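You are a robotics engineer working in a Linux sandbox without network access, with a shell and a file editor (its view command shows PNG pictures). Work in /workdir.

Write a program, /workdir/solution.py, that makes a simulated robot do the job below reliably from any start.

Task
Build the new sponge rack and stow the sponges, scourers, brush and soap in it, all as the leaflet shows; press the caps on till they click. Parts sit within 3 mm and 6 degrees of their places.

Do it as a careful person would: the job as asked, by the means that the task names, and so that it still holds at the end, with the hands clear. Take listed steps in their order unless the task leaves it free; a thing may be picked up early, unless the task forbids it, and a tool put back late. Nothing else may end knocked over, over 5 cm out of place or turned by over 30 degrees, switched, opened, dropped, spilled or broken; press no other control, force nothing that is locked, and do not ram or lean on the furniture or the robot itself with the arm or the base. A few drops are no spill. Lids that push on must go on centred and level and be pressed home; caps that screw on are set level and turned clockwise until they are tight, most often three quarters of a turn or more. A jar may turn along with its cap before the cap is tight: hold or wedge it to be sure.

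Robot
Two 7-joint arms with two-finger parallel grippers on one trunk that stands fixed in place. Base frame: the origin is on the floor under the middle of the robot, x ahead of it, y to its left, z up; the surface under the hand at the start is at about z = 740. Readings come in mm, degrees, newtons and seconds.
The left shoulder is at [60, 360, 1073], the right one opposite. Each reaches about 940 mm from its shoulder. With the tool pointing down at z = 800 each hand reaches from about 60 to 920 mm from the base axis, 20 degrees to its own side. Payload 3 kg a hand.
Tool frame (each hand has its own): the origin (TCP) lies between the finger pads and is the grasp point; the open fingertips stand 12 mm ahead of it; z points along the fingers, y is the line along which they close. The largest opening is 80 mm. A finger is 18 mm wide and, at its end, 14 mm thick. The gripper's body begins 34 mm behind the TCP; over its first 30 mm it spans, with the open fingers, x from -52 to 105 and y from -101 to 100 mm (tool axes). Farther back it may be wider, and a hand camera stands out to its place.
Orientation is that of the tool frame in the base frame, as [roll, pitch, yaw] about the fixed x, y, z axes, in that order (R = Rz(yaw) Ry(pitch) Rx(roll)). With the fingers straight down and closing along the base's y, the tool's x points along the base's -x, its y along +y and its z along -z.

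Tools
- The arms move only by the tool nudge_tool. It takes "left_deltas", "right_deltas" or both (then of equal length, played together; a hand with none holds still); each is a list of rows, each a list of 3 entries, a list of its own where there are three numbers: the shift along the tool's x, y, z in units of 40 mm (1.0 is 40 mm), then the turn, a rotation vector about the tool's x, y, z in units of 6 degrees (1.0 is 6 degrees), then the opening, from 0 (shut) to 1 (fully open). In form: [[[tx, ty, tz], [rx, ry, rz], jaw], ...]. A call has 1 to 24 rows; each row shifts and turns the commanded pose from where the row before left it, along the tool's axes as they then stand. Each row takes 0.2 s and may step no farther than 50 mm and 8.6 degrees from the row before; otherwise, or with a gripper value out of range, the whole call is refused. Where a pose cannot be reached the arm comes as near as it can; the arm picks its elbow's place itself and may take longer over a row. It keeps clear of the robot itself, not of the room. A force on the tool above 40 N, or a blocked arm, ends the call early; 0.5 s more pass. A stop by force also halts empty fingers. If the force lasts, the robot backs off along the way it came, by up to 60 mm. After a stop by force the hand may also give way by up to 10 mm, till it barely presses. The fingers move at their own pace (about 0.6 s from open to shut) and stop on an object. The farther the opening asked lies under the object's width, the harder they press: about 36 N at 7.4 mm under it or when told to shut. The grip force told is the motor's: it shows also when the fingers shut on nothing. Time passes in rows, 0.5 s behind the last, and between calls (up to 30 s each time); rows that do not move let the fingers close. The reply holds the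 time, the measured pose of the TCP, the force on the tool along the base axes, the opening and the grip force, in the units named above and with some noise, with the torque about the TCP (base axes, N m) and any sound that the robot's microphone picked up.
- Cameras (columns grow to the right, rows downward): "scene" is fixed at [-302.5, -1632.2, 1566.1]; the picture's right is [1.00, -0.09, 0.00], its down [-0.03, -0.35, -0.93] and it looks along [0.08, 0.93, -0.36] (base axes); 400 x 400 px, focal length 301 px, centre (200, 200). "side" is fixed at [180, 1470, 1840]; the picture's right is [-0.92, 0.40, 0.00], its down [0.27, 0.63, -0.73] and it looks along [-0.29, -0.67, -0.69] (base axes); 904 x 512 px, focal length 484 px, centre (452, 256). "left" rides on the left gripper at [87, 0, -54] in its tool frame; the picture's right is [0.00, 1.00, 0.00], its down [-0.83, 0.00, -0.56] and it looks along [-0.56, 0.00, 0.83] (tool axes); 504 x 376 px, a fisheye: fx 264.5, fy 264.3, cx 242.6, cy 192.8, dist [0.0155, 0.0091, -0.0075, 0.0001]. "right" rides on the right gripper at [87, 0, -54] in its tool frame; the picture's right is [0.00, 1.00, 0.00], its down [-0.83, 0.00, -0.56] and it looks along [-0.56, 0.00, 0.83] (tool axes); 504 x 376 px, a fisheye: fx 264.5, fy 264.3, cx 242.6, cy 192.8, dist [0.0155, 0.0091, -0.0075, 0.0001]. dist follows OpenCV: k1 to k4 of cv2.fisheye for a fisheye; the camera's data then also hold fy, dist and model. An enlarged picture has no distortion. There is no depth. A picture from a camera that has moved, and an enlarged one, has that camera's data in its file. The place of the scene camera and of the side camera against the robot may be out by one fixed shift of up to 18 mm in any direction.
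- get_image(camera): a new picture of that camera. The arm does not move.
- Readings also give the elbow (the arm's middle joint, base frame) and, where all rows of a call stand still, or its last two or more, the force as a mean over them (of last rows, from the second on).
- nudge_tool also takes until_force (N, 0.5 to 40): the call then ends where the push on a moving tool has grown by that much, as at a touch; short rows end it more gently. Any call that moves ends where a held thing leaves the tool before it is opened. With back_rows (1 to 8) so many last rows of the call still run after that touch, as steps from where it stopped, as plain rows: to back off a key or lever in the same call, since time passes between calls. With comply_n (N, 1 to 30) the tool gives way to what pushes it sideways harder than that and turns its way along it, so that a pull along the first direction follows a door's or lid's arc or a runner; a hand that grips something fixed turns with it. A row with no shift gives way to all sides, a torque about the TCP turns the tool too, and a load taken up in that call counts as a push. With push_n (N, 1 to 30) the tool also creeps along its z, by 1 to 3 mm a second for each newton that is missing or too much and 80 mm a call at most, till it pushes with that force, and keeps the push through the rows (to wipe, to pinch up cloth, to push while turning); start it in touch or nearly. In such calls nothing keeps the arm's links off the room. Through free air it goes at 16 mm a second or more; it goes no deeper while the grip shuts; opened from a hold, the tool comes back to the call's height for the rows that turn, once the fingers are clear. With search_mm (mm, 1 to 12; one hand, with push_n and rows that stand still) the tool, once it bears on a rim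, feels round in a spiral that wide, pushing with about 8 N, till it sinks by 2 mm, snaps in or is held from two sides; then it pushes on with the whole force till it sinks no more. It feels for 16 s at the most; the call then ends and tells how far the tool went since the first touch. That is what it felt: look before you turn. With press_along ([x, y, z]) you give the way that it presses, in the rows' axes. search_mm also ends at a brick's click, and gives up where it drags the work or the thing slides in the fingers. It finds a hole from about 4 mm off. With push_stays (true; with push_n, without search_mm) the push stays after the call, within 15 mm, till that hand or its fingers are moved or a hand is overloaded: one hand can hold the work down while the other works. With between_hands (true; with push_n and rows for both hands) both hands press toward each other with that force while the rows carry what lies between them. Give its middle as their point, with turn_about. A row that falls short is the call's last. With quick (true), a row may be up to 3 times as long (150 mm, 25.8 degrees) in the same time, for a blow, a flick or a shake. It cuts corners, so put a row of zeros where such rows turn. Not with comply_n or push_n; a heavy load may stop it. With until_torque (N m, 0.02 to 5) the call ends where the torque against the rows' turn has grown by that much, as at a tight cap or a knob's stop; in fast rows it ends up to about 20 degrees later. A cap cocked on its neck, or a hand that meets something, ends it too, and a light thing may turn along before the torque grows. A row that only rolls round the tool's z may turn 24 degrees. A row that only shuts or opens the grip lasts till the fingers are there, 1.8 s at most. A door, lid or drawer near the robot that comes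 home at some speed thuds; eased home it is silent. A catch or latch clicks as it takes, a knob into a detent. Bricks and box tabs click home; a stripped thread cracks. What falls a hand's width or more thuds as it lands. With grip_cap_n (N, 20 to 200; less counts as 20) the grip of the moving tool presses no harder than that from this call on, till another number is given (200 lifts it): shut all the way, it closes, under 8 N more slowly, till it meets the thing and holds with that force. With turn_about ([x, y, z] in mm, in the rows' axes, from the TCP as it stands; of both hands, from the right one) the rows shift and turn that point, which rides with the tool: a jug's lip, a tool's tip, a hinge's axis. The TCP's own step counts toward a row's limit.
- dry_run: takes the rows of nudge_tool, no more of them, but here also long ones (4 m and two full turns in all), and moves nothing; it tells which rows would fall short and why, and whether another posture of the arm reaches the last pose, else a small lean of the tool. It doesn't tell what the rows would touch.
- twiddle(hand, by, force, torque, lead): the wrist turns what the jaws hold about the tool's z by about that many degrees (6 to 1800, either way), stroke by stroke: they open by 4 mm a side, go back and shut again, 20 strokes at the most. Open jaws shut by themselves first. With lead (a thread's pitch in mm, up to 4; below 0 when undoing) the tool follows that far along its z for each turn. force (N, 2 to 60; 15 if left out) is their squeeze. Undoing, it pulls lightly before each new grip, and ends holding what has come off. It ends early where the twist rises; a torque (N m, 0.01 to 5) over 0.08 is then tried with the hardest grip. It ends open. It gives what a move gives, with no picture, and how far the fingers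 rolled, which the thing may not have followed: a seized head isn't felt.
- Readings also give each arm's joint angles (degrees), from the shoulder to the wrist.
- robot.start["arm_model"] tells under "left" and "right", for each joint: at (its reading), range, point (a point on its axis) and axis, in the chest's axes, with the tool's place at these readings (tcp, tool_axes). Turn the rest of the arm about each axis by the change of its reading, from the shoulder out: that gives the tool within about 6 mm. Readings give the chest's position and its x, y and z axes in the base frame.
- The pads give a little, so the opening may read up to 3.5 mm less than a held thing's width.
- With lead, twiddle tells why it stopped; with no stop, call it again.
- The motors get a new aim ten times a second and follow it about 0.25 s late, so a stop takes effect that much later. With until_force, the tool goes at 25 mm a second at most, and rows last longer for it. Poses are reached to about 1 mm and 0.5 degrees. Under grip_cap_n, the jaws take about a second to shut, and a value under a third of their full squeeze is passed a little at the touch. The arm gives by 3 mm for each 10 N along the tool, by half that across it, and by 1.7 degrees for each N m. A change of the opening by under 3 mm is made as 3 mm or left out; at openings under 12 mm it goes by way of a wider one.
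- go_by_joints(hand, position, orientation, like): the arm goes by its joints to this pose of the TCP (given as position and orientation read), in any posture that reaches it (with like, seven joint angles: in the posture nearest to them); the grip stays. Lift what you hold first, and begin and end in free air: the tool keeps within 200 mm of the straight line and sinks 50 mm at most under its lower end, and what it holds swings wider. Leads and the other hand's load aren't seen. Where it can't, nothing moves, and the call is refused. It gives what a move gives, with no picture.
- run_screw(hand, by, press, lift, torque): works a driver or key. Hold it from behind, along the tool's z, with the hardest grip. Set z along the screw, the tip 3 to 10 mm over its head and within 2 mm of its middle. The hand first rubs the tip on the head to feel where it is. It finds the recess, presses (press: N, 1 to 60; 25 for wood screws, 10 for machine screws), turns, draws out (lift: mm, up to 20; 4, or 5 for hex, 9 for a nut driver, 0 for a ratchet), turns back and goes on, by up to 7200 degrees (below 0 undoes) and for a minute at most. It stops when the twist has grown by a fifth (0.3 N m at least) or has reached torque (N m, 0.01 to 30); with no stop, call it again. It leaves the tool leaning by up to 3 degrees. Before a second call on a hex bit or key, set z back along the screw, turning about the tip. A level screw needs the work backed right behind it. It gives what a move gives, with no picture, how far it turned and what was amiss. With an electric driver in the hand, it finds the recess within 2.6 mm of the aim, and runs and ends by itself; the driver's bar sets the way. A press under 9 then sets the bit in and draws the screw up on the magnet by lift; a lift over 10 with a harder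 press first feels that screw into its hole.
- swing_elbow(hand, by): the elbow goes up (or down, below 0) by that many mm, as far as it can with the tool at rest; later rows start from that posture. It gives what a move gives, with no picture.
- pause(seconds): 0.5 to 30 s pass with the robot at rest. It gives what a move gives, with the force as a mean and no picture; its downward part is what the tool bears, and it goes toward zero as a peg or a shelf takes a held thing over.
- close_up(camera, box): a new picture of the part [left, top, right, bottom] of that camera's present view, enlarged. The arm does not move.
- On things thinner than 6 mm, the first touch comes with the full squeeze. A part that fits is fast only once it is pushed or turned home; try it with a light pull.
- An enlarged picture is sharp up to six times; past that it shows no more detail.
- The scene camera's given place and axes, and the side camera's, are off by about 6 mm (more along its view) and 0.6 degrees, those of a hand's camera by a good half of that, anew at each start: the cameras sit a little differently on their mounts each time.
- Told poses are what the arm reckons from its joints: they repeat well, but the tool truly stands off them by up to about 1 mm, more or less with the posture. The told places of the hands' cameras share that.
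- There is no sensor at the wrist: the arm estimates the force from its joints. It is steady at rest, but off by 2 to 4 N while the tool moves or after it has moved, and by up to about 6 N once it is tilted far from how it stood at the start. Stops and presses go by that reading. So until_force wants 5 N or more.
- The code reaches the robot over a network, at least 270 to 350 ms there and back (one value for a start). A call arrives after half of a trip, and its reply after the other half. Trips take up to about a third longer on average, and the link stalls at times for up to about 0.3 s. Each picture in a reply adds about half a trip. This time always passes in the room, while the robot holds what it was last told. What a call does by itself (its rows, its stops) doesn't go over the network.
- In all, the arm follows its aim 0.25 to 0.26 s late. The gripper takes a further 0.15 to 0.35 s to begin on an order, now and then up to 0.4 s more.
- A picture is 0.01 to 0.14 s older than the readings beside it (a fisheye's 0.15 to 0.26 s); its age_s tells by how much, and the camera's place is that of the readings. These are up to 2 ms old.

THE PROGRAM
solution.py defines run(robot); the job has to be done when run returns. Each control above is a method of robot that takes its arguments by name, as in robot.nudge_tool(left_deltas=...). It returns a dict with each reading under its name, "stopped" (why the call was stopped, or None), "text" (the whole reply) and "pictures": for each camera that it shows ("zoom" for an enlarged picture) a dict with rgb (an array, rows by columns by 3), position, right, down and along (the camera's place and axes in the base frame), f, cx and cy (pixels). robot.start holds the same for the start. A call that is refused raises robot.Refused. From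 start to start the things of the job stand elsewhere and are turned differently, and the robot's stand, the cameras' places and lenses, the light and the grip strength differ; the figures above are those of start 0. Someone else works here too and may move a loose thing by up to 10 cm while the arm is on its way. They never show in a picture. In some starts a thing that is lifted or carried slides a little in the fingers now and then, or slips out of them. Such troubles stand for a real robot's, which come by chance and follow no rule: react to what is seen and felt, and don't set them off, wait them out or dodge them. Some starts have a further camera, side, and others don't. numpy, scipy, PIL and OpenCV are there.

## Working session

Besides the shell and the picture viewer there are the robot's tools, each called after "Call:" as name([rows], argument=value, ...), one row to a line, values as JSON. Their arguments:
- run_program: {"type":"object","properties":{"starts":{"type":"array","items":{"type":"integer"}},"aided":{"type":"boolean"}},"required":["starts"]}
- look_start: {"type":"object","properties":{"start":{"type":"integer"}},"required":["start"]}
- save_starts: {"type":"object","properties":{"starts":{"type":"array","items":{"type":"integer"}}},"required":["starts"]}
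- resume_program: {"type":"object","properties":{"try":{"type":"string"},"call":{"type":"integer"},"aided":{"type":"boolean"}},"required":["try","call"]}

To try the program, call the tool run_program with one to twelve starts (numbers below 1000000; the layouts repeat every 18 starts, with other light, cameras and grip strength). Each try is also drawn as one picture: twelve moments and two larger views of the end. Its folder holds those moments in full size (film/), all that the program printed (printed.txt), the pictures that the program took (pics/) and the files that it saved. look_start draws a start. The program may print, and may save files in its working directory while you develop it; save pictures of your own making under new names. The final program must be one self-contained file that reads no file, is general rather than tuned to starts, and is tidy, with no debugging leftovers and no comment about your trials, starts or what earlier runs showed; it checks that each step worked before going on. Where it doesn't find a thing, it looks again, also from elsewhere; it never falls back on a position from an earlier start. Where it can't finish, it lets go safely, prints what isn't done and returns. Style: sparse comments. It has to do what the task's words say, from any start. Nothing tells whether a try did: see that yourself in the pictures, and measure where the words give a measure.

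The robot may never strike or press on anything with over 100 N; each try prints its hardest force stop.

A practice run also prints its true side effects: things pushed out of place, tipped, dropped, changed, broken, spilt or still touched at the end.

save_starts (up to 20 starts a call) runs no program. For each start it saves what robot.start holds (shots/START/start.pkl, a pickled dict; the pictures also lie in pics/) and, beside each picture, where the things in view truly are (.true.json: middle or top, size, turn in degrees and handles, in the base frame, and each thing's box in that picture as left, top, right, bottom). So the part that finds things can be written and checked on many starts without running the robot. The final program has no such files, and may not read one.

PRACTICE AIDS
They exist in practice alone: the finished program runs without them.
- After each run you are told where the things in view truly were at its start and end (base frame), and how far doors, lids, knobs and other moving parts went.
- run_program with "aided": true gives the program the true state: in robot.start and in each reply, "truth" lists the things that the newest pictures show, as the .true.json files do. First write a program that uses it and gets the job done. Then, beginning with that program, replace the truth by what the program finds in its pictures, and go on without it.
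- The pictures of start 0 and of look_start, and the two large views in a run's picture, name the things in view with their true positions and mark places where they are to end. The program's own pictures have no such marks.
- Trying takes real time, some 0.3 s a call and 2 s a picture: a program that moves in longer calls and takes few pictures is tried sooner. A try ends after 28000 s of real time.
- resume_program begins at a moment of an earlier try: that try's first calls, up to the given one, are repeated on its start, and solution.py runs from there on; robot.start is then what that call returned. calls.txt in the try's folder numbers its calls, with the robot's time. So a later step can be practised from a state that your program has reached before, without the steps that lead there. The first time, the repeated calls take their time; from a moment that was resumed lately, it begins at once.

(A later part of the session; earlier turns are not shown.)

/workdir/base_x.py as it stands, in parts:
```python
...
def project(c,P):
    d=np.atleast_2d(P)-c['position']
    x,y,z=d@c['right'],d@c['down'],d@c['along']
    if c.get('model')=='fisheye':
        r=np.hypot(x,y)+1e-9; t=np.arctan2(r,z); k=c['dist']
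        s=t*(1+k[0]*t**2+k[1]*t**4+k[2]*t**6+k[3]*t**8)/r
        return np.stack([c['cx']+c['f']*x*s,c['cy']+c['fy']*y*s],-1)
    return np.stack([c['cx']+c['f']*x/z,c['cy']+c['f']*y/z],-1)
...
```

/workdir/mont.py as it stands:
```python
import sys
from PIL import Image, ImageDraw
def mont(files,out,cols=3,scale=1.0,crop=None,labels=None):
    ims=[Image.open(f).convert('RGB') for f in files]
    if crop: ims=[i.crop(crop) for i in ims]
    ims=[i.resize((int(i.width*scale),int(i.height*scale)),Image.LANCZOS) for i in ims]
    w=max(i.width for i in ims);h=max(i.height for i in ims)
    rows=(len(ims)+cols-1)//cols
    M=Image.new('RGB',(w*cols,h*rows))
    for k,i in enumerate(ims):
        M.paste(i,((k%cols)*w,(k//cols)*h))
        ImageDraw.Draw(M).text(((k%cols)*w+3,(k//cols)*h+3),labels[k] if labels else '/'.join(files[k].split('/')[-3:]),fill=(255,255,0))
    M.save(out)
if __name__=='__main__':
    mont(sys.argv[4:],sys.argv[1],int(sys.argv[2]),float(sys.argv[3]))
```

Call:
run_program(starts=[0,1,2,3,4,5,6,7,8,9,10,11], aided=true)

```text
start 0: the program ran to its end; ended at 14 s after 11 calls; force stops 0; side effects: none; picture: runs/006_start0/film.png
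truly, at the start (base frame, mm): rack base middle [569.0, 144.0, 753.0], turned -86.0 degrees; drip pan middle [357.0, 83.0, 758.0], turned 89.0 degrees; sponge basket middle [481.0, 395.0, 765.0], turned -3.0 degrees; brush basket middle [458.0, 589.0, 764.0], turned -164.0 degrees; short post middle [456.0, 195.0, 786.0], turned -90.0 degrees; tall post middle [456.0, 255.0, 804.0], turned -90.0 degrees; short post middle [456.0, 105.0, 786.0], turned -90.0 degrees; tall post middle [456.0, 45.0, 804.0], turned -90.0 degrees; yellow dish sponge middle [450.0, -100.0, 764.0], turned -87.0 degrees; green dish sponge middle [540.0, -220.0, 764.0], turned -92.0 degrees; red dish sponge middle [450.0, -220.0, 762.0], turned -88.0 degrees; blue dish sponge middle [540.0, -100.0, 761.0], turned -93.0 degrees; soap dispenser middle [688.0, -190.0, 791.0], turned 93.0 degrees; pot brush middle [326.0, -251.0, 773.0], turned 157.0 degrees; wire scourer middle [622.0, -66.0, 767.0], turned -147.0 degrees; wire scourer middle [715.0, -111.0, 757.0], turned -147.0 degrees
truly, at the end (base frame, mm): rack base middle [569.0, 144.0, 753.0], turned -86.0 degrees; drip pan middle [357.0, 83.0, 758.0], turned 89.0 degrees; sponge basket middle [481.0, 395.0, 765.0], turned -3.0 degrees; brush basket middle [458.0, 589.0, 764.0], turned -164.0 degrees; short post middle [456.0, 195.0, 786.0], turned -90.0 degrees; tall post middle [456.0, 255.0, 804.0], turned -90.0 degrees; short post middle [456.0, 105.0, 786.0], turned -90.0 degrees; tall post middle [456.0, 45.0, 804.0], turned -90.0 degrees; yellow dish sponge middle [450.0, -100.0, 764.0], turned -87.0 degrees; green dish sponge middle [540.0, -220.0, 764.0], turned -92.0 degrees; red dish sponge middle [450.0, -220.0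, 762.0], turned -88.0 degrees; blue dish sponge middle [540.0, -100.0, 761.0], turned -93.0 degrees; soap dispenser middle [688.0, -190.0, 791.0], turned 93.0 degrees; pot brush middle [326.0, -251.0, 773.0], turned 157.0 degrees; wire scourer middle [622.0, -66.0, 767.0], turned -147.0 degrees; wire scourer middle [715.0, -111.0, 757.0], turned -147.0 degrees

start 1: the program ran to its end; ended at 13 s after 11 calls; force stops 0; side effects: none; picture: runs/006_start1/film.png
truly, at the start (base frame, mm): rack base middle [525.0, 100.0, 753.0], turned -90.0 degrees; drip pan middle [331.0, 99.0, 758.0], turned -90.0 degrees; sponge basket middle [446.0, 371.0, 765.0], turned 7.0 degrees; brush basket middle [422.0, 541.0, 765.0], turned 169.0 degrees; short post middle [405.0, 143.0, 786.0], turned -90.0 degrees; tall post middle [406.0, 203.0, 804.0], turned -90.0 degrees; short post middle [405.0, 53.0, 786.0], turned -90.0 degrees; tall post middle [405.0, -7.0, 804.0], turned -90.0 degrees; yellow dish sponge middle [400.0, -150.0, 764.0], turned -87.0 degrees; green dish sponge middle [490.0, -270.0, 764.0], turned -92.0 degrees; red dish sponge middle [410.0, -316.0, 762.0], turned -101.0 degrees; blue dish sponge middle [490.0, -150.0, 761.0], turned -93.0 degrees; soap dispenser middle [639.0, -189.0, 791.0], turned 172.0 degrees; pot brush middle [276.0, -269.0, 773.0], turned -90.0 degrees; wire scourer middle [607.0, -122.0, 767.0], turned -176.0 degrees; wire scourer middle [674.0, -278.0, 757.0], turned -97.0 degrees
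truly, at the end (base frame, mm): rack base middle [525.0, 100.0, 753.0], turned -90.0 degrees; drip pan middle [331.0, 99.0, 758.0], turned -90.0 degrees; sponge basket middle [446.0, 371.0, 765.0], turned 7.0 degrees; brush basket middle [422.0, 541.0, 765.0], turned 169.0 degrees; short post middle [405.0, 143.0, 786.0], turned -90.0 degrees; tall post middle [406.0, 203.0, 804.0], turned -90.0 degrees; short post middle [405.0, 53.0, 786.0], turned -90.0 degrees; tall post middle [405.0, -7.0, 804.0], turned -90.0 degrees; yellow dish sponge middle [400.0, -150.0, 764.0], turned -87.0 degrees; green dish sponge middle [490.0, -270.0, 764.0], turned -92.0 degrees; red dish sponge middle [410.0, -316.0, 762.0], turned -101.0 degrees; blue dish sponge middle [490.0, -150.0, 761.0], turned -93.0 degrees; soap dispenser middle [639.0, -189.0, 791.0], turned 172.0 degrees; pot brush middle [276.0, -269.0, 773.0], turned -90.0 degrees; wire scourer middle [607.0, -122.0, 767.0], turned -176.0 degrees; wire scourer middle [674.0, -278.0, 757.0], turned -97.0 degrees

start 2: the program ran to its end; ended at 14 s after 11 calls; force stops 0; side effects: none; picture: runs/006_start2/film.png
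truly, at the start (base frame, mm): rack base middle [576.0, 143.0, 753.0], turned -92.0 degrees; drip pan middle [382.0, 150.0, 758.0], turned -90.0 degrees; sponge basket middle [479.0, 429.0, 765.0], turned 167.0 degrees; brush basket middle [507.0, 592.0, 764.0], turned 2.0 degrees; short post middle [456.0, 195.0, 786.0], turned -90.0 degrees; tall post middle [456.0, 255.0, 804.0], turned -90.0 degrees; short post middle [456.0, 105.0, 786.0], turned -90.0 degrees; tall post middle [456.0, 45.0, 804.0], turned -90.0 degrees; yellow dish sponge middle [450.0, -100.0, 764.0], turned -87.0 degrees; green dish sponge middle [518.0, -205.0, 764.0], turned 33.0 degrees; red dish sponge middle [347.0, -153.0, 762.0], turned -172.0 degrees; blue dish sponge middle [540.0, -100.0, 761.0], turned -93.0 degrees; soap dispenser middle [705.0, -202.0, 791.0], turned -19.0 degrees; pot brush middle [323.0, -266.0, 773.0], turned 117.0 degrees; wire scourer middle [636.0, -84.0, 767.0], turned 89.0 degrees; wire scourer middle [625.0, -234.0, 767.0], turned 125.0 degrees
truly, at the end (base frame, mm): rack base middle [576.0, 143.0, 753.0], turned -92.0 degrees; drip pan middle [382.0, 150.0, 758.0], turned -90.0 degrees; sponge basket middle [479.0, 429.0, 765.0], turned 167.0 degrees; brush basket middle [507.0, 592.0, 764.0], turned 2.0 degrees; short post middle [456.0, 195.0, 786.0], turned -90.0 degrees; tall post middle [456.0, 255.0, 804.0], turned -90.0 degrees; short post middle [456.0, 105.0, 786.0], turned -90.0 degrees; tall post middle [456.0, 45.0, 804.0], turned -90.0 degrees; yellow dish sponge middle [450.0, -100.0, 764.0], turned -87.0 degrees; green dish sponge middle [518.0, -205.0, 764.0], turned 33.0 degrees; red dish sponge middle [347.0, -153.0, 762.0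], turned -172.0 degrees; blue dish sponge middle [540.0, -100.0, 761.0], turned -93.0 degrees; soap dispenser middle [705.0, -202.0, 791.0], turned -19.0 degrees; pot brush middle [323.0, -266.0, 773.0], turned 117.0 degrees; wire scourer middle [636.0, -84.0, 767.0], turned 89.0 degrees; wire scourer middle [625.0, -234.0, 767.0], turned 125.0 degrees

start 3: the program ran to its end; ended at 15 s after 11 calls; force stops 0; side effects: none; picture: runs/006_start3/film.png
truly, at the start (base frame, mm): rack base middle [573.0, 261.0, 753.0], turned -92.0 degrees; drip pan middle [378.0, 254.0, 758.0], turned -89.0 degrees; sponge basket middle [531.0, 512.0, 765.0], turned -8.0 degrees; brush basket middle [530.0, 676.0, 765.0], turned 169.0 degrees; short post middle [451.0, 301.0, 786.0], turned -89.0 degrees; tall post middle [450.0, 361.0, 804.0], turned -89.0 degrees; short post middle [453.0, 211.0, 786.0], turned -89.0 degrees; tall post middle [454.0, 151.0, 804.0], turned -89.0 degrees; yellow dish sponge middle [452.0, 9.0, 764.0], turned -89.0 degrees; green dish sponge middle [537.0, -114.0, 764.0], turned -94.0 degrees; red dish sponge middle [448.0, -194.0, 759.0], turned -3.0 degrees; blue dish sponge middle [542.0, 6.0, 761.0], turned -95.0 degrees; soap dispenser middle [623.0, -148.0, 801.0], turned -92.0 degrees; pot brush middle [325.0, -110.0, 773.0], turned 36.0 degrees; wire scourer middle [655.0, 17.0, 767.0], turned 98.0 degrees; wire scourer middle [613.0, -84.0, 767.0], turned 76.0 degrees
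truly, at the end (base frame, mm): rack base middle [573.0, 261.0, 753.0], turned -92.0 degrees; drip pan middle [378.0, 254.0, 758.0], turned -89.0 degrees; sponge basket middle [531.0, 512.0, 765.0], turned -8.0 degrees; brush basket middle [530.0, 676.0, 765.0], turned 169.0 degrees; short post middle [451.0, 301.0, 786.0], turned -89.0 degrees; tall post middle [450.0, 361.0, 804.0], turned -89.0 degrees; short post middle [453.0, 211.0, 786.0], turned -89.0 degrees; tall post middle [454.0, 151.0, 804.0], turned -89.0 degrees; yellow dish sponge middle [452.0, 9.0, 764.0], turned -89.0 degrees; green dish sponge middle [537.0, -114.0, 764.0], turned -94.0 degrees; red dish sponge middle [448.0, -194.0, 759.0], turned -3.0 degrees; blue dish sponge middle [542.0, 6.0, 761.0], turned -95.0 degrees; soap dispenser middle [623.0, -148.0, 801.0], turned -92.0 degrees; pot brush middle [325.0, -110.0, 773.0], turned 36.0 degrees; wire scourer middle [655.0, 17.0, 767.0], turned 98.0 degrees; wire scourer middle [613.0, -84.0, 767.0], turned 76.0 degrees

start 4: the program ran to its end; ended at 15 s after 11 calls; force stops 0; side effects: none; picture: runs/006_start4/film.png
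truly, at the start (base frame, mm): rack base middle [573.0, 90.0, 753.0], turned -89.0 degrees; drip pan middle [352.0, 171.0, 758.0], turned -80.0 degrees; sponge basket middle [495.0, 354.0, 765.0], turned 3.0 degrees; brush basket middle [513.0, 541.0, 765.0], turned -1.0 degrees; short post middle [457.0, 154.0, 786.0], turned -87.0 degrees; tall post middle [454.0, 214.0, 804.0], turned -87.0 degrees; short post middle [462.0, 64.0, 786.0], turned -87.0 degrees; tall post middle [466.0, 4.0, 804.0], turned -87.0 degrees; yellow dish sponge middle [450.0, -150.0, 764.0], turned -87.0 degrees; green dish sponge middle [560.0, -307.0, 764.0], turned -27.0 degrees; red dish sponge middle [450.0, -270.0, 762.0], turned -88.0 degrees; blue dish sponge middle [669.0, -351.0, 759.0], turned -78.0 degrees; soap dispenser middle [618.0, -210.0, 801.0], turned 156.0 degrees; pot brush middle [368.0, -197.0, 778.0], turned 89.0 degrees; wire scourer middle [627.0, -125.0, 767.0], turned -90.0 degrees; wire scourer middle [718.0, -208.0, 757.0], turned -20.0 degrees
truly, at the end (base frame, mm): rack base middle [573.0, 90.0, 753.0], turned -89.0 degrees; drip pan middle [352.0, 171.0, 758.0], turned -80.0 degrees; sponge basket middle [495.0, 354.0, 765.0], turned 3.0 degrees; brush basket middle [513.0, 541.0, 765.0], turned -1.0 degrees; short post middle [457.0, 154.0, 786.0], turned -87.0 degrees; tall post middle [454.0, 214.0, 804.0], turned -87.0 degrees; short post middle [462.0, 64.0, 786.0], turned -87.0 degrees; tall post middle [466.0, 4.0, 804.0], turned -87.0 degrees; yellow dish sponge middle [450.0, -150.0, 764.0], turned -87.0 degrees; green dish sponge middle [560.0, -307.0, 764.0], turned -27.0 degrees; red dish sponge middle [450.0, -270.0, 762.0],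 turned -88.0 degrees; blue dish sponge middle [669.0, -351.0, 759.0], turned -78.0 degrees; soap dispenser middle [618.0, -210.0, 801.0], turned 156.0 degrees; pot brush middle [368.0, -197.0, 778.0], turned 89.0 degrees; wire scourer middle [627.0, -125.0, 767.0], turned -90.0 degrees; wire scourer middle [718.0, -208.0, 757.0], turned -20.0 degrees

start 5: the program ran to its end; ended at 15 s after 11 calls; force stops 0; side effects: none; picture: runs/006_start5/film.png
truly, at the start (base frame, mm): rack base middle [558.0, 147.0, 753.0], turned -91.0 degrees; drip pan middle [382.0, 150.0, 758.0], turned -90.0 degrees; sponge basket middle [486.0, 400.0, 765.0], turned 3.0 degrees; brush basket middle [521.0, 589.0, 765.0], turned 38.0 degrees; short post middle [456.0, 195.0, 786.0], turned -90.0 degrees; tall post middle [456.0, 255.0, 804.0], turned -90.0 degrees; short post middle [456.0, 105.0, 786.0], turned -90.0 degrees; tall post middle [456.0, 45.0, 804.0], turned -90.0 degrees; yellow dish sponge middle [450.0, -100.0, 764.0], turned -87.0 degrees; green dish sponge middle [545.0, -253.0, 764.0], turned 102.0 degrees; red dish sponge middle [440.0, -312.0, 759.0], turned 83.0 degrees; blue dish sponge middle [544.0, -117.0, 761.0], turned -58.0 degrees; soap dispenser middle [627.0, -250.0, 801.0], turned -90.0 degrees; pot brush middle [440.0, -221.0, 778.0], turned 45.0 degrees; wire scourer middle [657.0, -57.0, 767.0], turned 97.0 degrees; wire scourer middle [720.0, -169.0, 757.0], turned 146.0 degrees
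truly, at the end (base frame, mm): rack base middle [558.0, 147.0, 753.0], turned -91.0 degrees; drip pan middle [382.0, 150.0, 758.0], turned -90.0 degrees; sponge basket middle [486.0, 400.0, 765.0], turned 3.0 degrees; brush basket middle [521.0, 589.0, 765.0], turned 38.0 degrees; short post middle [456.0, 195.0, 786.0], turned -90.0 degrees; tall post middle [456.0, 255.0, 804.0], turned -90.0 degrees; short post middle [456.0, 105.0, 786.0], turned -90.0 degrees; tall post middle [456.0, 45.0, 804.0], turned -90.0 degrees; yellow dish sponge middle [450.0, -100.0, 764.0], turned -87.0 degrees; green dish sponge middle [545.0, -253.0, 764.0], turned 102.0 degrees; red dish sponge middle [440.0, -312.0, 759.0], turned 83.0 degrees; blue dish sponge middle [544.0, -117.0, 761.0], turned -58.0 degrees; soap dispenser middle [627.0, -250.0, 801.0], turned -90.0 degrees; pot brush middle [440.0, -221.0, 778.0], turned 45.0 degrees; wire scourer middle [657.0, -57.0, 767.0], turned 97.0 degrees; wire scourer middle [720.0, -169.0, 757.0], turned 146.0 degrees

start 6: the program ran to its end; ended at 14 s after 11 calls; force stops 0; side effects: none; picture: runs/006_start6/film.png
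truly, at the start (base frame, mm): rack base middle [523.0, 110.0, 753.0], turned -89.0 degrees; drip pan middle [327.0, 67.0, 758.0], turned -92.0 degrees; sponge basket middle [445.0, 355.0, 765.0], turned 3.0 degrees; brush basket middle [503.0, 543.0, 765.0], turned -28.0 degrees; short post middle [402.0, 154.0, 786.0], turned -87.0 degrees; tall post middle [399.0, 214.0, 804.0], turned -87.0 degrees; short post middle [406.0, 64.0, 786.0], turned -87.0 degrees; tall post middle [408.0, 4.0, 804.0], turned -87.0 degrees; yellow dish sponge middle [400.0, -150.0, 764.0], turned -87.0 degrees; green dish sponge middle [484.0, -323.0, 764.0], turned -115.0 degrees; red dish sponge middle [400.0, -270.0, 762.0], turned -88.0 degrees; blue dish sponge middle [490.0, -150.0, 761.0], turned -93.0 degrees; soap dispenser middle [668.0, -168.0, 791.0], turned 49.0 degrees; pot brush middle [270.0, -306.0, 772.0], turned 170.0 degrees; wire scourer middle [584.0, -156.0, 767.0], turned -54.0 degrees; wire scourer middle [663.0, -259.0, 757.0], turned -38.0 degrees
truly, at the end (base frame, mm): rack base middle [523.0, 110.0, 753.0], turned -89.0 degrees; drip pan middle [327.0, 67.0, 758.0], turned -92.0 degrees; sponge basket middle [445.0, 355.0, 765.0], turned 3.0 degrees; brush basket middle [503.0, 543.0, 765.0], turned -28.0 degrees; short post middle [402.0, 154.0, 786.0], turned -87.0 degrees; tall post middle [399.0, 214.0, 804.0], turned -87.0 degrees; short post middle [406.0, 64.0, 786.0], turned -87.0 degrees; tall post middle [408.0, 4.0, 804.0], turned -87.0 degrees; yellow dish sponge middle [400.0, -150.0, 764.0], turned -87.0 degrees; green dish sponge middle [484.0, -323.0, 764.0], turned -115.0 degrees; red dish sponge middle [400.0, -270.0, 762.0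], turned -88.0 degrees; blue dish sponge middle [490.0, -150.0, 761.0], turned -93.0 degrees; soap dispenser middle [668.0, -168.0, 791.0], turned 49.0 degrees; pot brush middle [270.0, -306.0, 772.0], turned 170.0 degrees; wire scourer middle [584.0, -156.0, 767.0], turned -54.0 degrees; wire scourer middle [663.0, -259.0, 757.0], turned -38.0 degrees

start 7: the program ran to its end; ended at 15 s after 11 calls; force stops 0; side effects: none; picture: runs/006_start7/film.png
truly, at the start (base frame, mm): rack base middle [575.0, 150.0, 753.0], turned -90.0 degrees; drip pan middle [373.0, 137.0, 758.0], turned -89.0 degrees; sponge basket middle [501.0, 374.0, 765.0], turned -2.0 degrees; brush basket middle [513.0, 595.0, 764.0], turned -39.0 degrees; short post middle [446.0, 183.0, 786.0], turned -89.0 degrees; tall post middle [446.0, 243.0, 804.0], turned -89.0 degrees; short post middle [447.0, 93.0, 786.0], turned -89.0 degrees; tall post middle [448.0, 33.0, 804.0], turned -89.0 degrees; yellow dish sponge middle [450.0, -100.0, 764.0], turned -87.0 degrees; green dish sponge middle [553.0, -305.0, 762.0], turned 84.0 degrees; red dish sponge middle [450.0, -220.0, 762.0], turned -88.0 degrees; blue dish sponge middle [554.0, -153.0, 761.0], turned 90.0 degrees; soap dispenser middle [698.0, -139.0, 791.0], turned -139.0 degrees; pot brush middle [358.0, -218.0, 778.0], turned 101.0 degrees; wire scourer middle [718.0, -253.0, 757.0], turned 133.0 degrees; wire scourer middle [627.0, -160.0, 767.0], turned -90.0 degrees
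truly, at the end (base frame, mm): rack base middle [575.0, 150.0, 753.0], turned -90.0 degrees; drip pan middle [373.0, 137.0, 758.0], turned -89.0 degrees; sponge basket middle [501.0, 374.0, 765.0], turned -2.0 degrees; brush basket middle [513.0, 595.0, 764.0], turned -39.0 degrees; short post middle [446.0, 183.0, 786.0], turned -89.0 degrees; tall post middle [446.0, 243.0, 804.0], turned -89.0 degrees; short post middle [447.0, 93.0, 786.0], turned -89.0 degrees; tall post middle [448.0, 33.0, 804.0], turned -89.0 degrees; yellow dish sponge middle [450.0, -100.0, 764.0], turned -87.0 degrees; green dish sponge middle [553.0, -305.0, 762.0], turned 84.0 degrees; red dish sponge middle [450.0, -220.0, 762.0], turned -88.0 degrees; blue dish sponge middle [554.0, -153.0, 761.0], turned 90.0 degrees; soap dispenser middle [698.0, -139.0, 791.0], turned -139.0 degrees; pot brush middle [358.0, -218.0, 778.0], turned 101.0 degrees; wire scourer middle [718.0, -253.0, 757.0], turned 133.0 degrees; wire scourer middle [627.0, -160.0, 767.0], turned -90.0 degrees

start 8: the program ran to its end; ended at 14 s after 11 calls; force stops 0; side effects: none; picture: runs/006_start8/film.png
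truly, at the start (base frame, mm): rack base middle [525.0, 200.0, 753.0], turned -90.0 degrees; drip pan middle [332.0, 200.0, 758.0], turned -90.0 degrees; sponge basket middle [460.0, 443.0, 765.0], turned 1.0 degrees; brush basket middle [475.0, 640.0, 764.0], turned 157.0 degrees; short post middle [406.0, 245.0, 786.0], turned -90.0 degrees; tall post middle [406.0, 305.0, 804.0], turned -90.0 degrees; short post middle [406.0, 155.0, 786.0], turned -90.0 degrees; tall post middle [406.0, 95.0, 804.0], turned -90.0 degrees; yellow dish sponge middle [400.0, -50.0, 764.0], turned -87.0 degrees; green dish sponge middle [490.0, -170.0, 764.0], turned -92.0 degrees; red dish sponge middle [413.0, -261.0, 759.0], turned -94.0 degrees; blue dish sponge middle [490.0, -50.0, 761.0], turned -93.0 degrees; soap dispenser middle [658.0, -60.0, 791.0], turned 111.0 degrees; pot brush middle [419.0, -139.0, 778.0], turned -128.0 degrees; wire scourer middle [663.0, -178.0, 757.0], turned -21.0 degrees; wire scourer middle [577.0, -110.0, 767.0], turned -90.0 degrees
truly, at the end (base frame, mm): rack base middle [525.0, 200.0, 753.0], turned -90.0 degrees; drip pan middle [332.0, 200.0, 758.0], turned -90.0 degrees; sponge basket middle [460.0, 443.0, 765.0], turned 1.0 degrees; brush basket middle [475.0, 640.0, 764.0], turned 157.0 degrees; short post middle [406.0, 245.0, 786.0], turned -90.0 degrees; tall post middle [406.0, 305.0, 804.0], turned -90.0 degrees; short post middle [406.0, 155.0, 786.0], turned -90.0 degrees; tall post middle [406.0, 95.0, 804.0], turned -90.0 degrees; yellow dish sponge middle [400.0, -50.0, 764.0], turned -87.0 degrees; green dish sponge middle [490.0, -170.0, 764.0], turned -92.0 degrees; red dish sponge middle [413.0, -261.0, 759.0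], turned -94.0 degrees; blue dish sponge middle [490.0, -50.0, 761.0], turned -93.0 degrees; soap dispenser middle [658.0, -60.0, 791.0], turned 111.0 degrees; pot brush middle [419.0, -139.0, 778.0], turned -128.0 degrees; wire scourer middle [663.0, -178.0, 757.0], turned -21.0 degrees; wire scourer middle [577.0, -110.0, 767.0], turned -90.0 degrees

start 9: the program ran to its end; ended at 14 s after 11 calls; force stops 0; side effects: none; picture: runs/006_start9/film.png
truly, at the start (base frame, mm): rack base middle [511.0, 213.0, 753.0], turned -90.0 degrees; drip pan middle [331.0, 215.0, 758.0], turned -91.0 degrees; sponge basket middle [453.0, 472.0, 765.0], turned -1.0 degrees; brush basket middle [455.0, 596.0, 765.0], turned -1.0 degrees; short post middle [405.0, 259.0, 786.0], turned -91.0 degrees; tall post middle [405.0, 319.0, 804.0], turned -91.0 degrees; short post middle [404.0, 169.0, 786.0], turned -91.0 degrees; tall post middle [404.0, 109.0, 804.0], turned -91.0 degrees; yellow dish sponge middle [400.0, -50.0, 764.0], turned -87.0 degrees; green dish sponge middle [490.0, -170.0, 764.0], turned -92.0 degrees; red dish sponge middle [400.0, -170.0, 762.0], turned -88.0 degrees; blue dish sponge middle [490.0, -50.0, 761.0], turned -93.0 degrees; soap dispenser middle [651.0, -113.0, 791.0], turned -149.0 degrees; pot brush middle [327.0, -144.0, 778.0], turned -124.0 degrees; wire scourer middle [669.0, -203.0, 757.0], turned -103.0 degrees; wire scourer middle [577.0, -110.0, 767.0], turned -90.0 degrees
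truly, at the end (base frame, mm): rack base middle [511.0, 213.0, 753.0], turned -90.0 degrees; drip pan middle [331.0, 215.0, 758.0], turned -91.0 degrees; sponge basket middle [453.0, 472.0, 765.0], turned -1.0 degrees; brush basket middle [455.0, 596.0, 765.0], turned -1.0 degrees; short post middle [405.0, 259.0, 786.0], turned -91.0 degrees; tall post middle [405.0, 319.0, 804.0], turned -91.0 degrees; short post middle [404.0, 169.0, 786.0], turned -91.0 degrees; tall post middle [404.0, 109.0, 804.0], turned -91.0 degrees; yellow dish sponge middle [400.0, -50.0, 764.0], turned -87.0 degrees; green dish sponge middle [490.0, -170.0, 764.0], turned -92.0 degrees; red dish sponge middle [400.0, -170.0, 762.0], turned -88.0 degrees; blue dish sponge middle [490.0, -50.0, 761.0], turned -93.0 degrees; soap dispenser middle [651.0, -113.0, 791.0], turned -149.0 degrees; pot brush middle [327.0, -144.0, 778.0], turned -124.0 degrees; wire scourer middle [669.0, -203.0, 757.0], turned -103.0 degrees; wire scourer middle [577.0, -110.0, 767.0], turned -90.0 degrees

start 10: the program ran to its end; ended at 14 s after 11 calls; force stops 0; side effects: none; picture: runs/006_start10/film.png
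truly, at the start (base frame, mm): rack base middle [511.0, 247.0, 753.0], turned -91.0 degrees; drip pan middle [311.0, 224.0, 758.0], turned -95.0 degrees; sponge basket middle [438.0, 491.0, 765.0], turned -2.0 degrees; brush basket middle [440.0, 649.0, 765.0], turned -6.0 degrees; short post middle [406.0, 295.0, 786.0], turned -90.0 degrees; tall post middle [406.0, 355.0, 804.0], turned -90.0 degrees; short post middle [406.0, 205.0, 786.0], turned -90.0 degrees; tall post middle [406.0, 145.0, 804.0], turned -90.0 degrees; yellow dish sponge middle [400.0, 0.0, 764.0], turned -87.0 degrees; green dish sponge middle [490.0, -120.0, 764.0], turned -92.0 degrees; red dish sponge middle [400.0, -120.0, 762.0], turned -88.0 degrees; blue dish sponge middle [490.0, 0.0, 761.0], turned -93.0 degrees; soap dispenser middle [577.0, -150.0, 801.0], turned -90.0 degrees; pot brush middle [300.0, -211.0, 773.0], turned -126.0 degrees; wire scourer middle [650.0, -2.0, 757.0], turned 173.0 degrees; wire scourer middle [631.0, -81.0, 761.0], turned -165.0 degrees
truly, at the end (base frame, mm): rack base middle [511.0, 247.0, 753.0], turned -91.0 degrees; drip pan middle [311.0, 224.0, 758.0], turned -95.0 degrees; sponge basket middle [438.0, 491.0, 765.0], turned -2.0 degrees; brush basket middle [440.0, 649.0, 765.0], turned -6.0 degrees; short post middle [406.0, 295.0, 786.0], turned -90.0 degrees; tall post middle [406.0, 355.0, 804.0], turned -90.0 degrees; short post middle [406.0, 205.0, 786.0], turned -90.0 degrees; tall post middle [406.0, 145.0, 804.0], turned -90.0 degrees; yellow dish sponge middle [400.0, 0.0, 764.0], turned -87.0 degrees; green dish sponge middle [490.0, -120.0, 764.0], turned -92.0 degrees; red dish sponge middle [400.0, -120.0, 762.0],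 turned -88.0 degrees; blue dish sponge middle [490.0, 0.0, 761.0], turned -93.0 degrees; soap dispenser middle [577.0, -150.0, 801.0], turned -90.0 degrees; pot brush middle [300.0, -211.0, 773.0], turned -126.0 degrees; wire scourer middle [650.0, -2.0, 757.0], turned 173.0 degrees; wire scourer middle [631.0, -81.0, 761.0], turned -165.0 degrees

start 11: the program ran to its end; ended at 16 s after 11 calls; force stops 0; side effects: none; picture: runs/006_start11/film.png
truly, at the start (base frame, mm): rack base middle [619.0, 209.0, 753.0], turned -85.0 degrees; drip pan middle [422.0, 210.0, 758.0], turned -92.0 degrees; sponge basket middle [540.0, 451.0, 765.0], turned 2.0 degrees; brush basket middle [473.0, 570.0, 765.0], turned -2.0 degrees; short post middle [497.0, 253.0, 786.0], turned -92.0 degrees; tall post middle [499.0, 313.0, 804.0], turned -92.0 degrees; short post middle [495.0, 163.0, 786.0], turned -92.0 degrees; tall post middle [493.0, 103.0, 804.0], turned -92.0 degrees; yellow dish sponge middle [677.0, -206.0, 764.0], turned -81.0 degrees; green dish sponge middle [590.0, -170.0, 764.0], turned -92.0 degrees; red dish sponge middle [500.0, -170.0, 762.0], turned -88.0 degrees; blue dish sponge middle [590.0, -50.0, 761.0], turned -93.0 degrees; soap dispenser middle [775.0, -122.0, 791.0], turned 77.0 degrees; pot brush middle [417.0, -266.0, 772.0], turned -174.0 degrees; wire scourer middle [677.0, -25.0, 767.0], turned -90.0 degrees; wire scourer middle [677.0, -110.0, 767.0], turned -90.0 degrees
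truly, at the end (base frame, mm): rack base middle [619.0, 209.0, 753.0], turned -85.0 degrees; drip pan middle [422.0, 210.0, 758.0], turned -92.0 degrees; sponge basket middle [540.0, 451.0, 765.0], turned 2.0 degrees; brush basket middle [473.0, 570.0, 765.0], turned -2.0 degrees; short post middle [497.0, 253.0, 786.0], turned -92.0 degrees; tall post middle [499.0, 313.0, 804.0], turned -92.0 degrees; short post middle [495.0, 163.0, 786.0], turned -92.0 degrees; tall post middle [493.0, 103.0, 804.0], turned -92.0 degrees; yellow dish sponge middle [677.0, -206.0, 764.0], turned -81.0 degrees; green dish sponge middle [590.0, -170.0, 764.0], turned -92.0 degrees; red dish sponge middle [500.0, -170.0, 762.0], turned -88.0 degrees; blue dish sponge middle [590.0, -50.0, 761.0], turned -93.0 degrees; soap dispenser middle [775.0, -122.0, 791.0], turned 77.0 degrees; pot brush middle [417.0, -266.0, 772.0], turned -174.0 degrees; wire scourer middle [677.0, -25.0, 767.0], turned -90.0 degrees; wire scourer middle [677.0, -110.0, 767.0], turned -90.0 degrees
```

```bash
cd /workdir; python3 -c "
from mont import mont
mont([f'runs/006_start{s}/R1.png' for s in range(12)],'v/a.png',4,1.0)
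mont([f'runs/006_start{s}/L2.png' for s in range(12)],'v/b.png',4,0.8)
"
```

```text
(no output)
```

View /workdir/v/a.png

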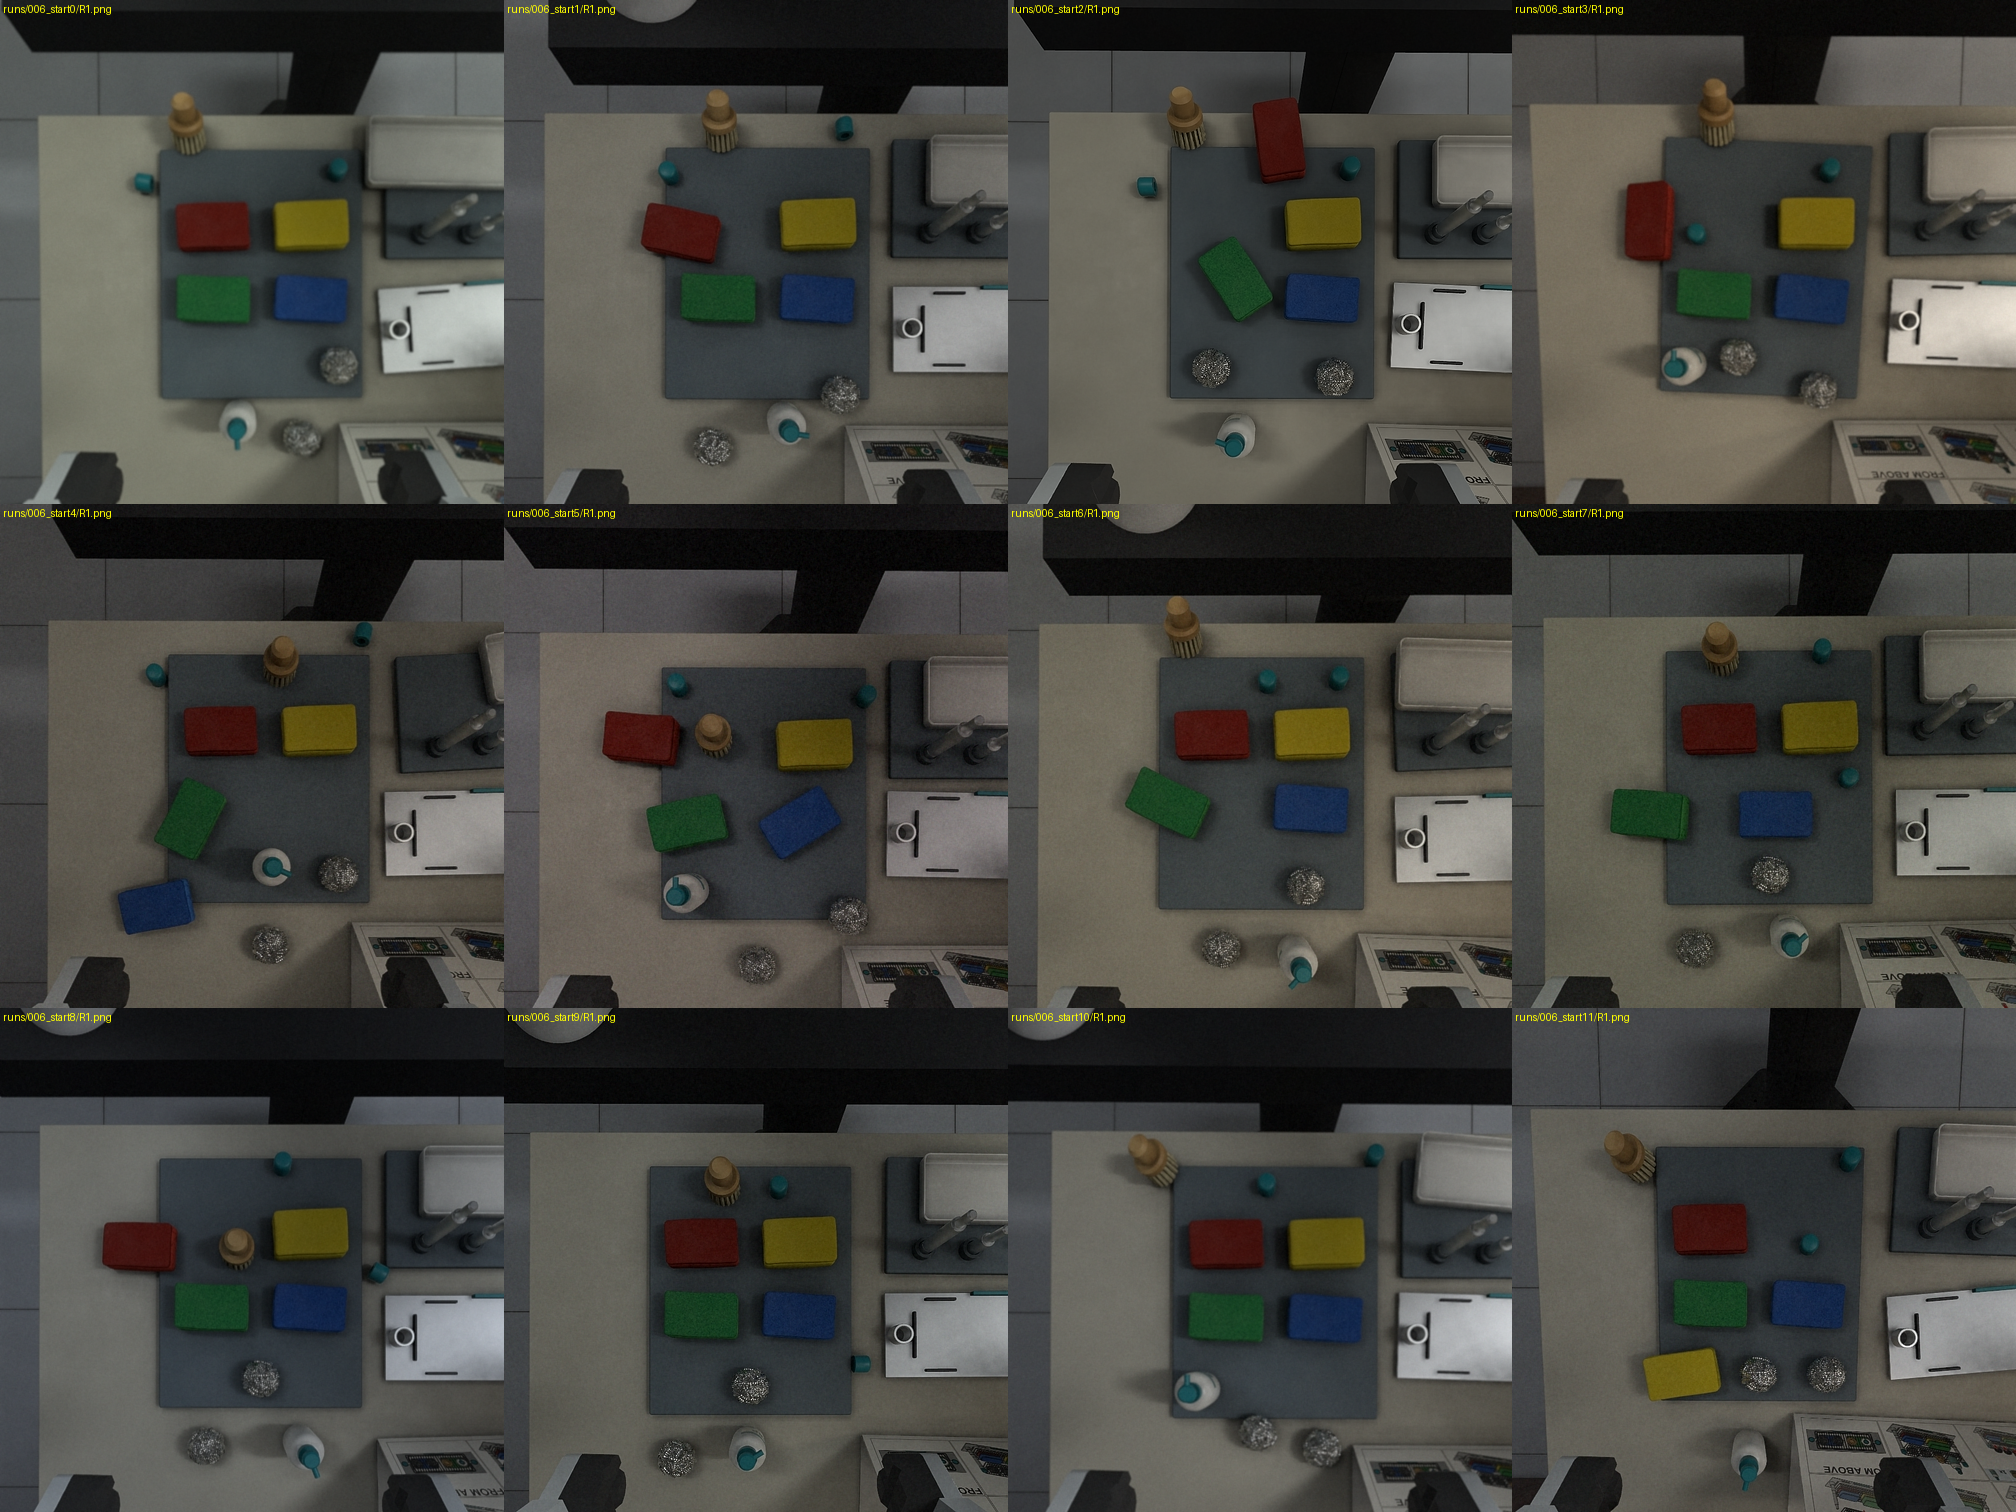

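View /workdir/v/b.png

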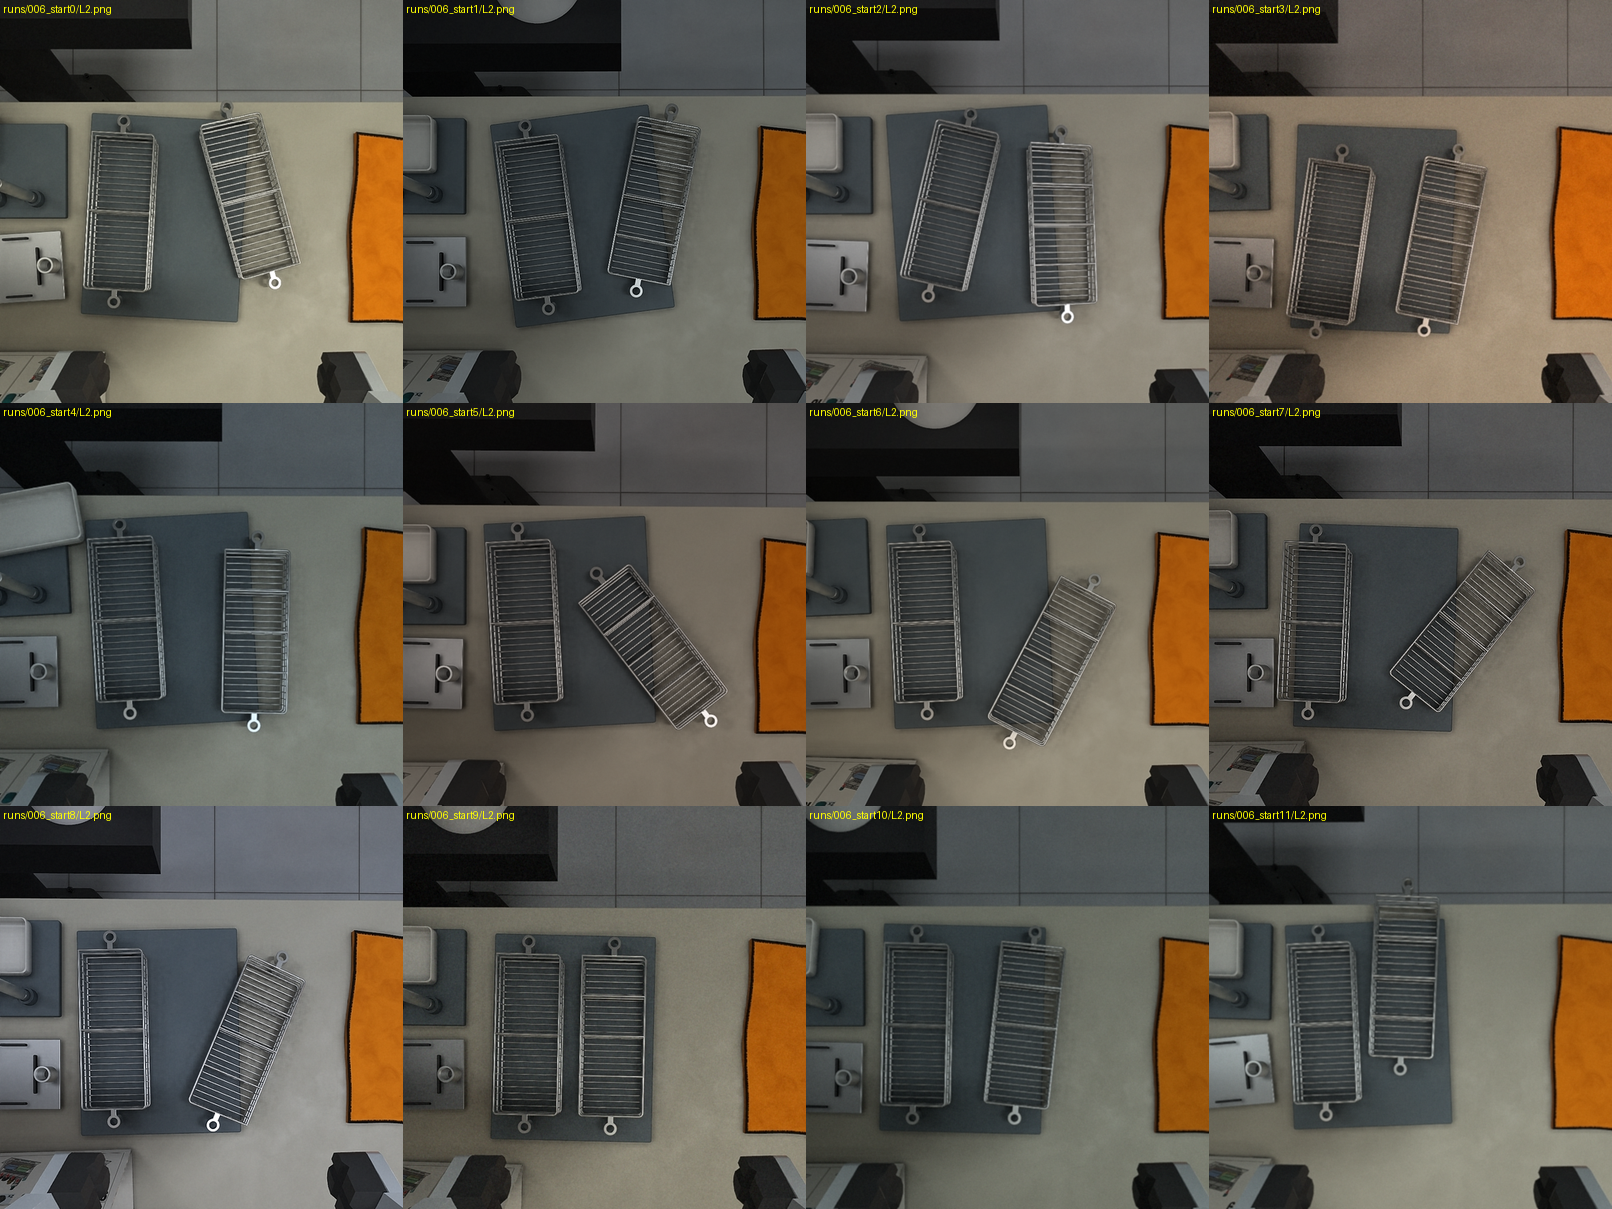

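```bash
cd /workdir; cat > rect.py <<'E'
from base_x import *
def load(f): return pickle.load(open(f,'rb'))
def rectify(c,O,U,V,ru,rv,s,grid=10,lab=True):
    O,U,V=map(lambda a:np.array(a,float),(O,U,V))
    u=np.arange(ru[0],ru[1],1/s); v=np.arange(rv[0],rv[1],1/s)
    P=O+u[None,:,None]*U+v[:,None,None]*V
    q=project(c,P.reshape(-1,3)).reshape(len(v),len(u),2).astype(np.float32)-0.5
    im=cv2.remap(c['rgb'],q[...,0],q[...,1],cv2.INTER_CUBIC)
    im=np.clip(255*(im/255.)**0.8,0,255).astype(np.uint8)
    if grid:
        ov=im.copy()
        for g in range(int(np.ceil(ru[0]/grid))*grid,int(ru[1]),grid):
            x=int(round((g-ru[0])*s)); cv2.line(ov,(x,0),(x,len(v)),(255,255,0),1); cv2.putText(im,str(g),(x+2,10),0,.35,(255,0,0))
        for g in range(int(np.ceil(rv[0]/grid))*grid,int(rv[1]),grid):
            y=int(round((g-rv[0])*s)); cv2.line(ov,(0,y),(len(u),y),(255,255,0),1); cv2.putText(im,str(g),(0,y-2),0,.35,(255,0,0))
        im=(im*.75+ov*.25).astype(np.uint8)
    return im
def tile(ims,out,cols):
    w=max(i.shape[1] for i in ims);h=max(i.shape[0] for i in ims)
    M=np.zeros((h*((len(ims)+cols-1)//cols),w*cols,3),np.uint8)
    for k,i in enumerate(ims): M[(k//cols)*h:(k//cols)*h+i.shape[0],(k%cols)*w:(k%cols)*w+i.shape[1]]=i
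    Image.fromarray(M).save(out)
E
python3 - <<'E'
from rect import *
# leaflet, from above
c=load('runs/003_start0/p0.pkl')
im=c['rgb']
Image.fromarray(im).resize((1008,1008),Image.LANCZOS).crop((100,300,950,700)).save('v/b.png')
g=cv2.cvtColor(im,cv2.COLOR_RGB2GRAY)
src=np.float32([[504-(1578-1512),504-(1196-1008)],[504-(1916-1512),504-(1196-1008)],[504-(1895-1512),504-(1305-1008)],[504-(1567-1512),504-(1305-1008)]])-1
# refine corners by fitting the four dark border lines
lines=[]
from scipy.ndimage import map_coordinates
for k in range(4):
    a,b=src[k],src[(k+1)%4]; t=(b-a)/np.linalg.norm(b-a); n=np.array([-t[1],t[0]]); pts=[]
    for f in np.linspace(.03,.97,40):
        if k==2 and .3<f<.7: continue
        p=a+(b-a)*f; o=np.arange(-3,3.01,.1); q=p+o[:,None]*n
        v=map_coordinates(g.astype(float),[q[:,1],q[:,0]],order=3); pts.append(q[v.argmin()])
    l=cv2.fitLine(np.float32(pts),cv2.DIST_L1,0,.01,.01).ravel(); lines.append(np.cross([l[2],l[3],1],[l[2]+l[0],l[3]+l[1],1]))
cs=[np.cross(lines[k-1],lines[k]) for k in range(4)]; cs=np.float32([x[:2]/x[2] for x in cs]); print(cs-src)
s=6
dst=np.float32([[-150,-55],[150,-55],[150,55],[-150,55]])*s+np.float32([160*s,60*s])
H=cv2.getPerspectiveTransform(cs,dst)
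o=cv2.warpPerspective(im,H,(320*s,120*s),flags=cv2.INTER_CUBIC)
o=np.clip(255*(o/200.)**0.7,0,255).astype(np.uint8); ov=o.copy()
for x in range(-150,151,10): cv2.line(ov,((x+160)*s,0),((x+160)*s,720),(255,255,0)); cv2.putText(o,str(x),((x+160)*s+2,12),0,.4,(255,0,0))
for y in range(-50,51,10): cv2.line(ov,(0,(y+60)*s),(1920,(y+60)*s),(255,255,0)); cv2.putText(o,str(y),(0,(y+60)*s-2),0,.4,(255,0,0))
Image.fromarray((o*.8+ov*.2).astype(np.uint8)).save('v/a.png')
E
```

```text
[[-0.5524292   0.        ]
 [ 0.93743134  0.        ]
 [ 1.9234543   0.35702515]
 [ 0.28598022  0.80023193]]
```

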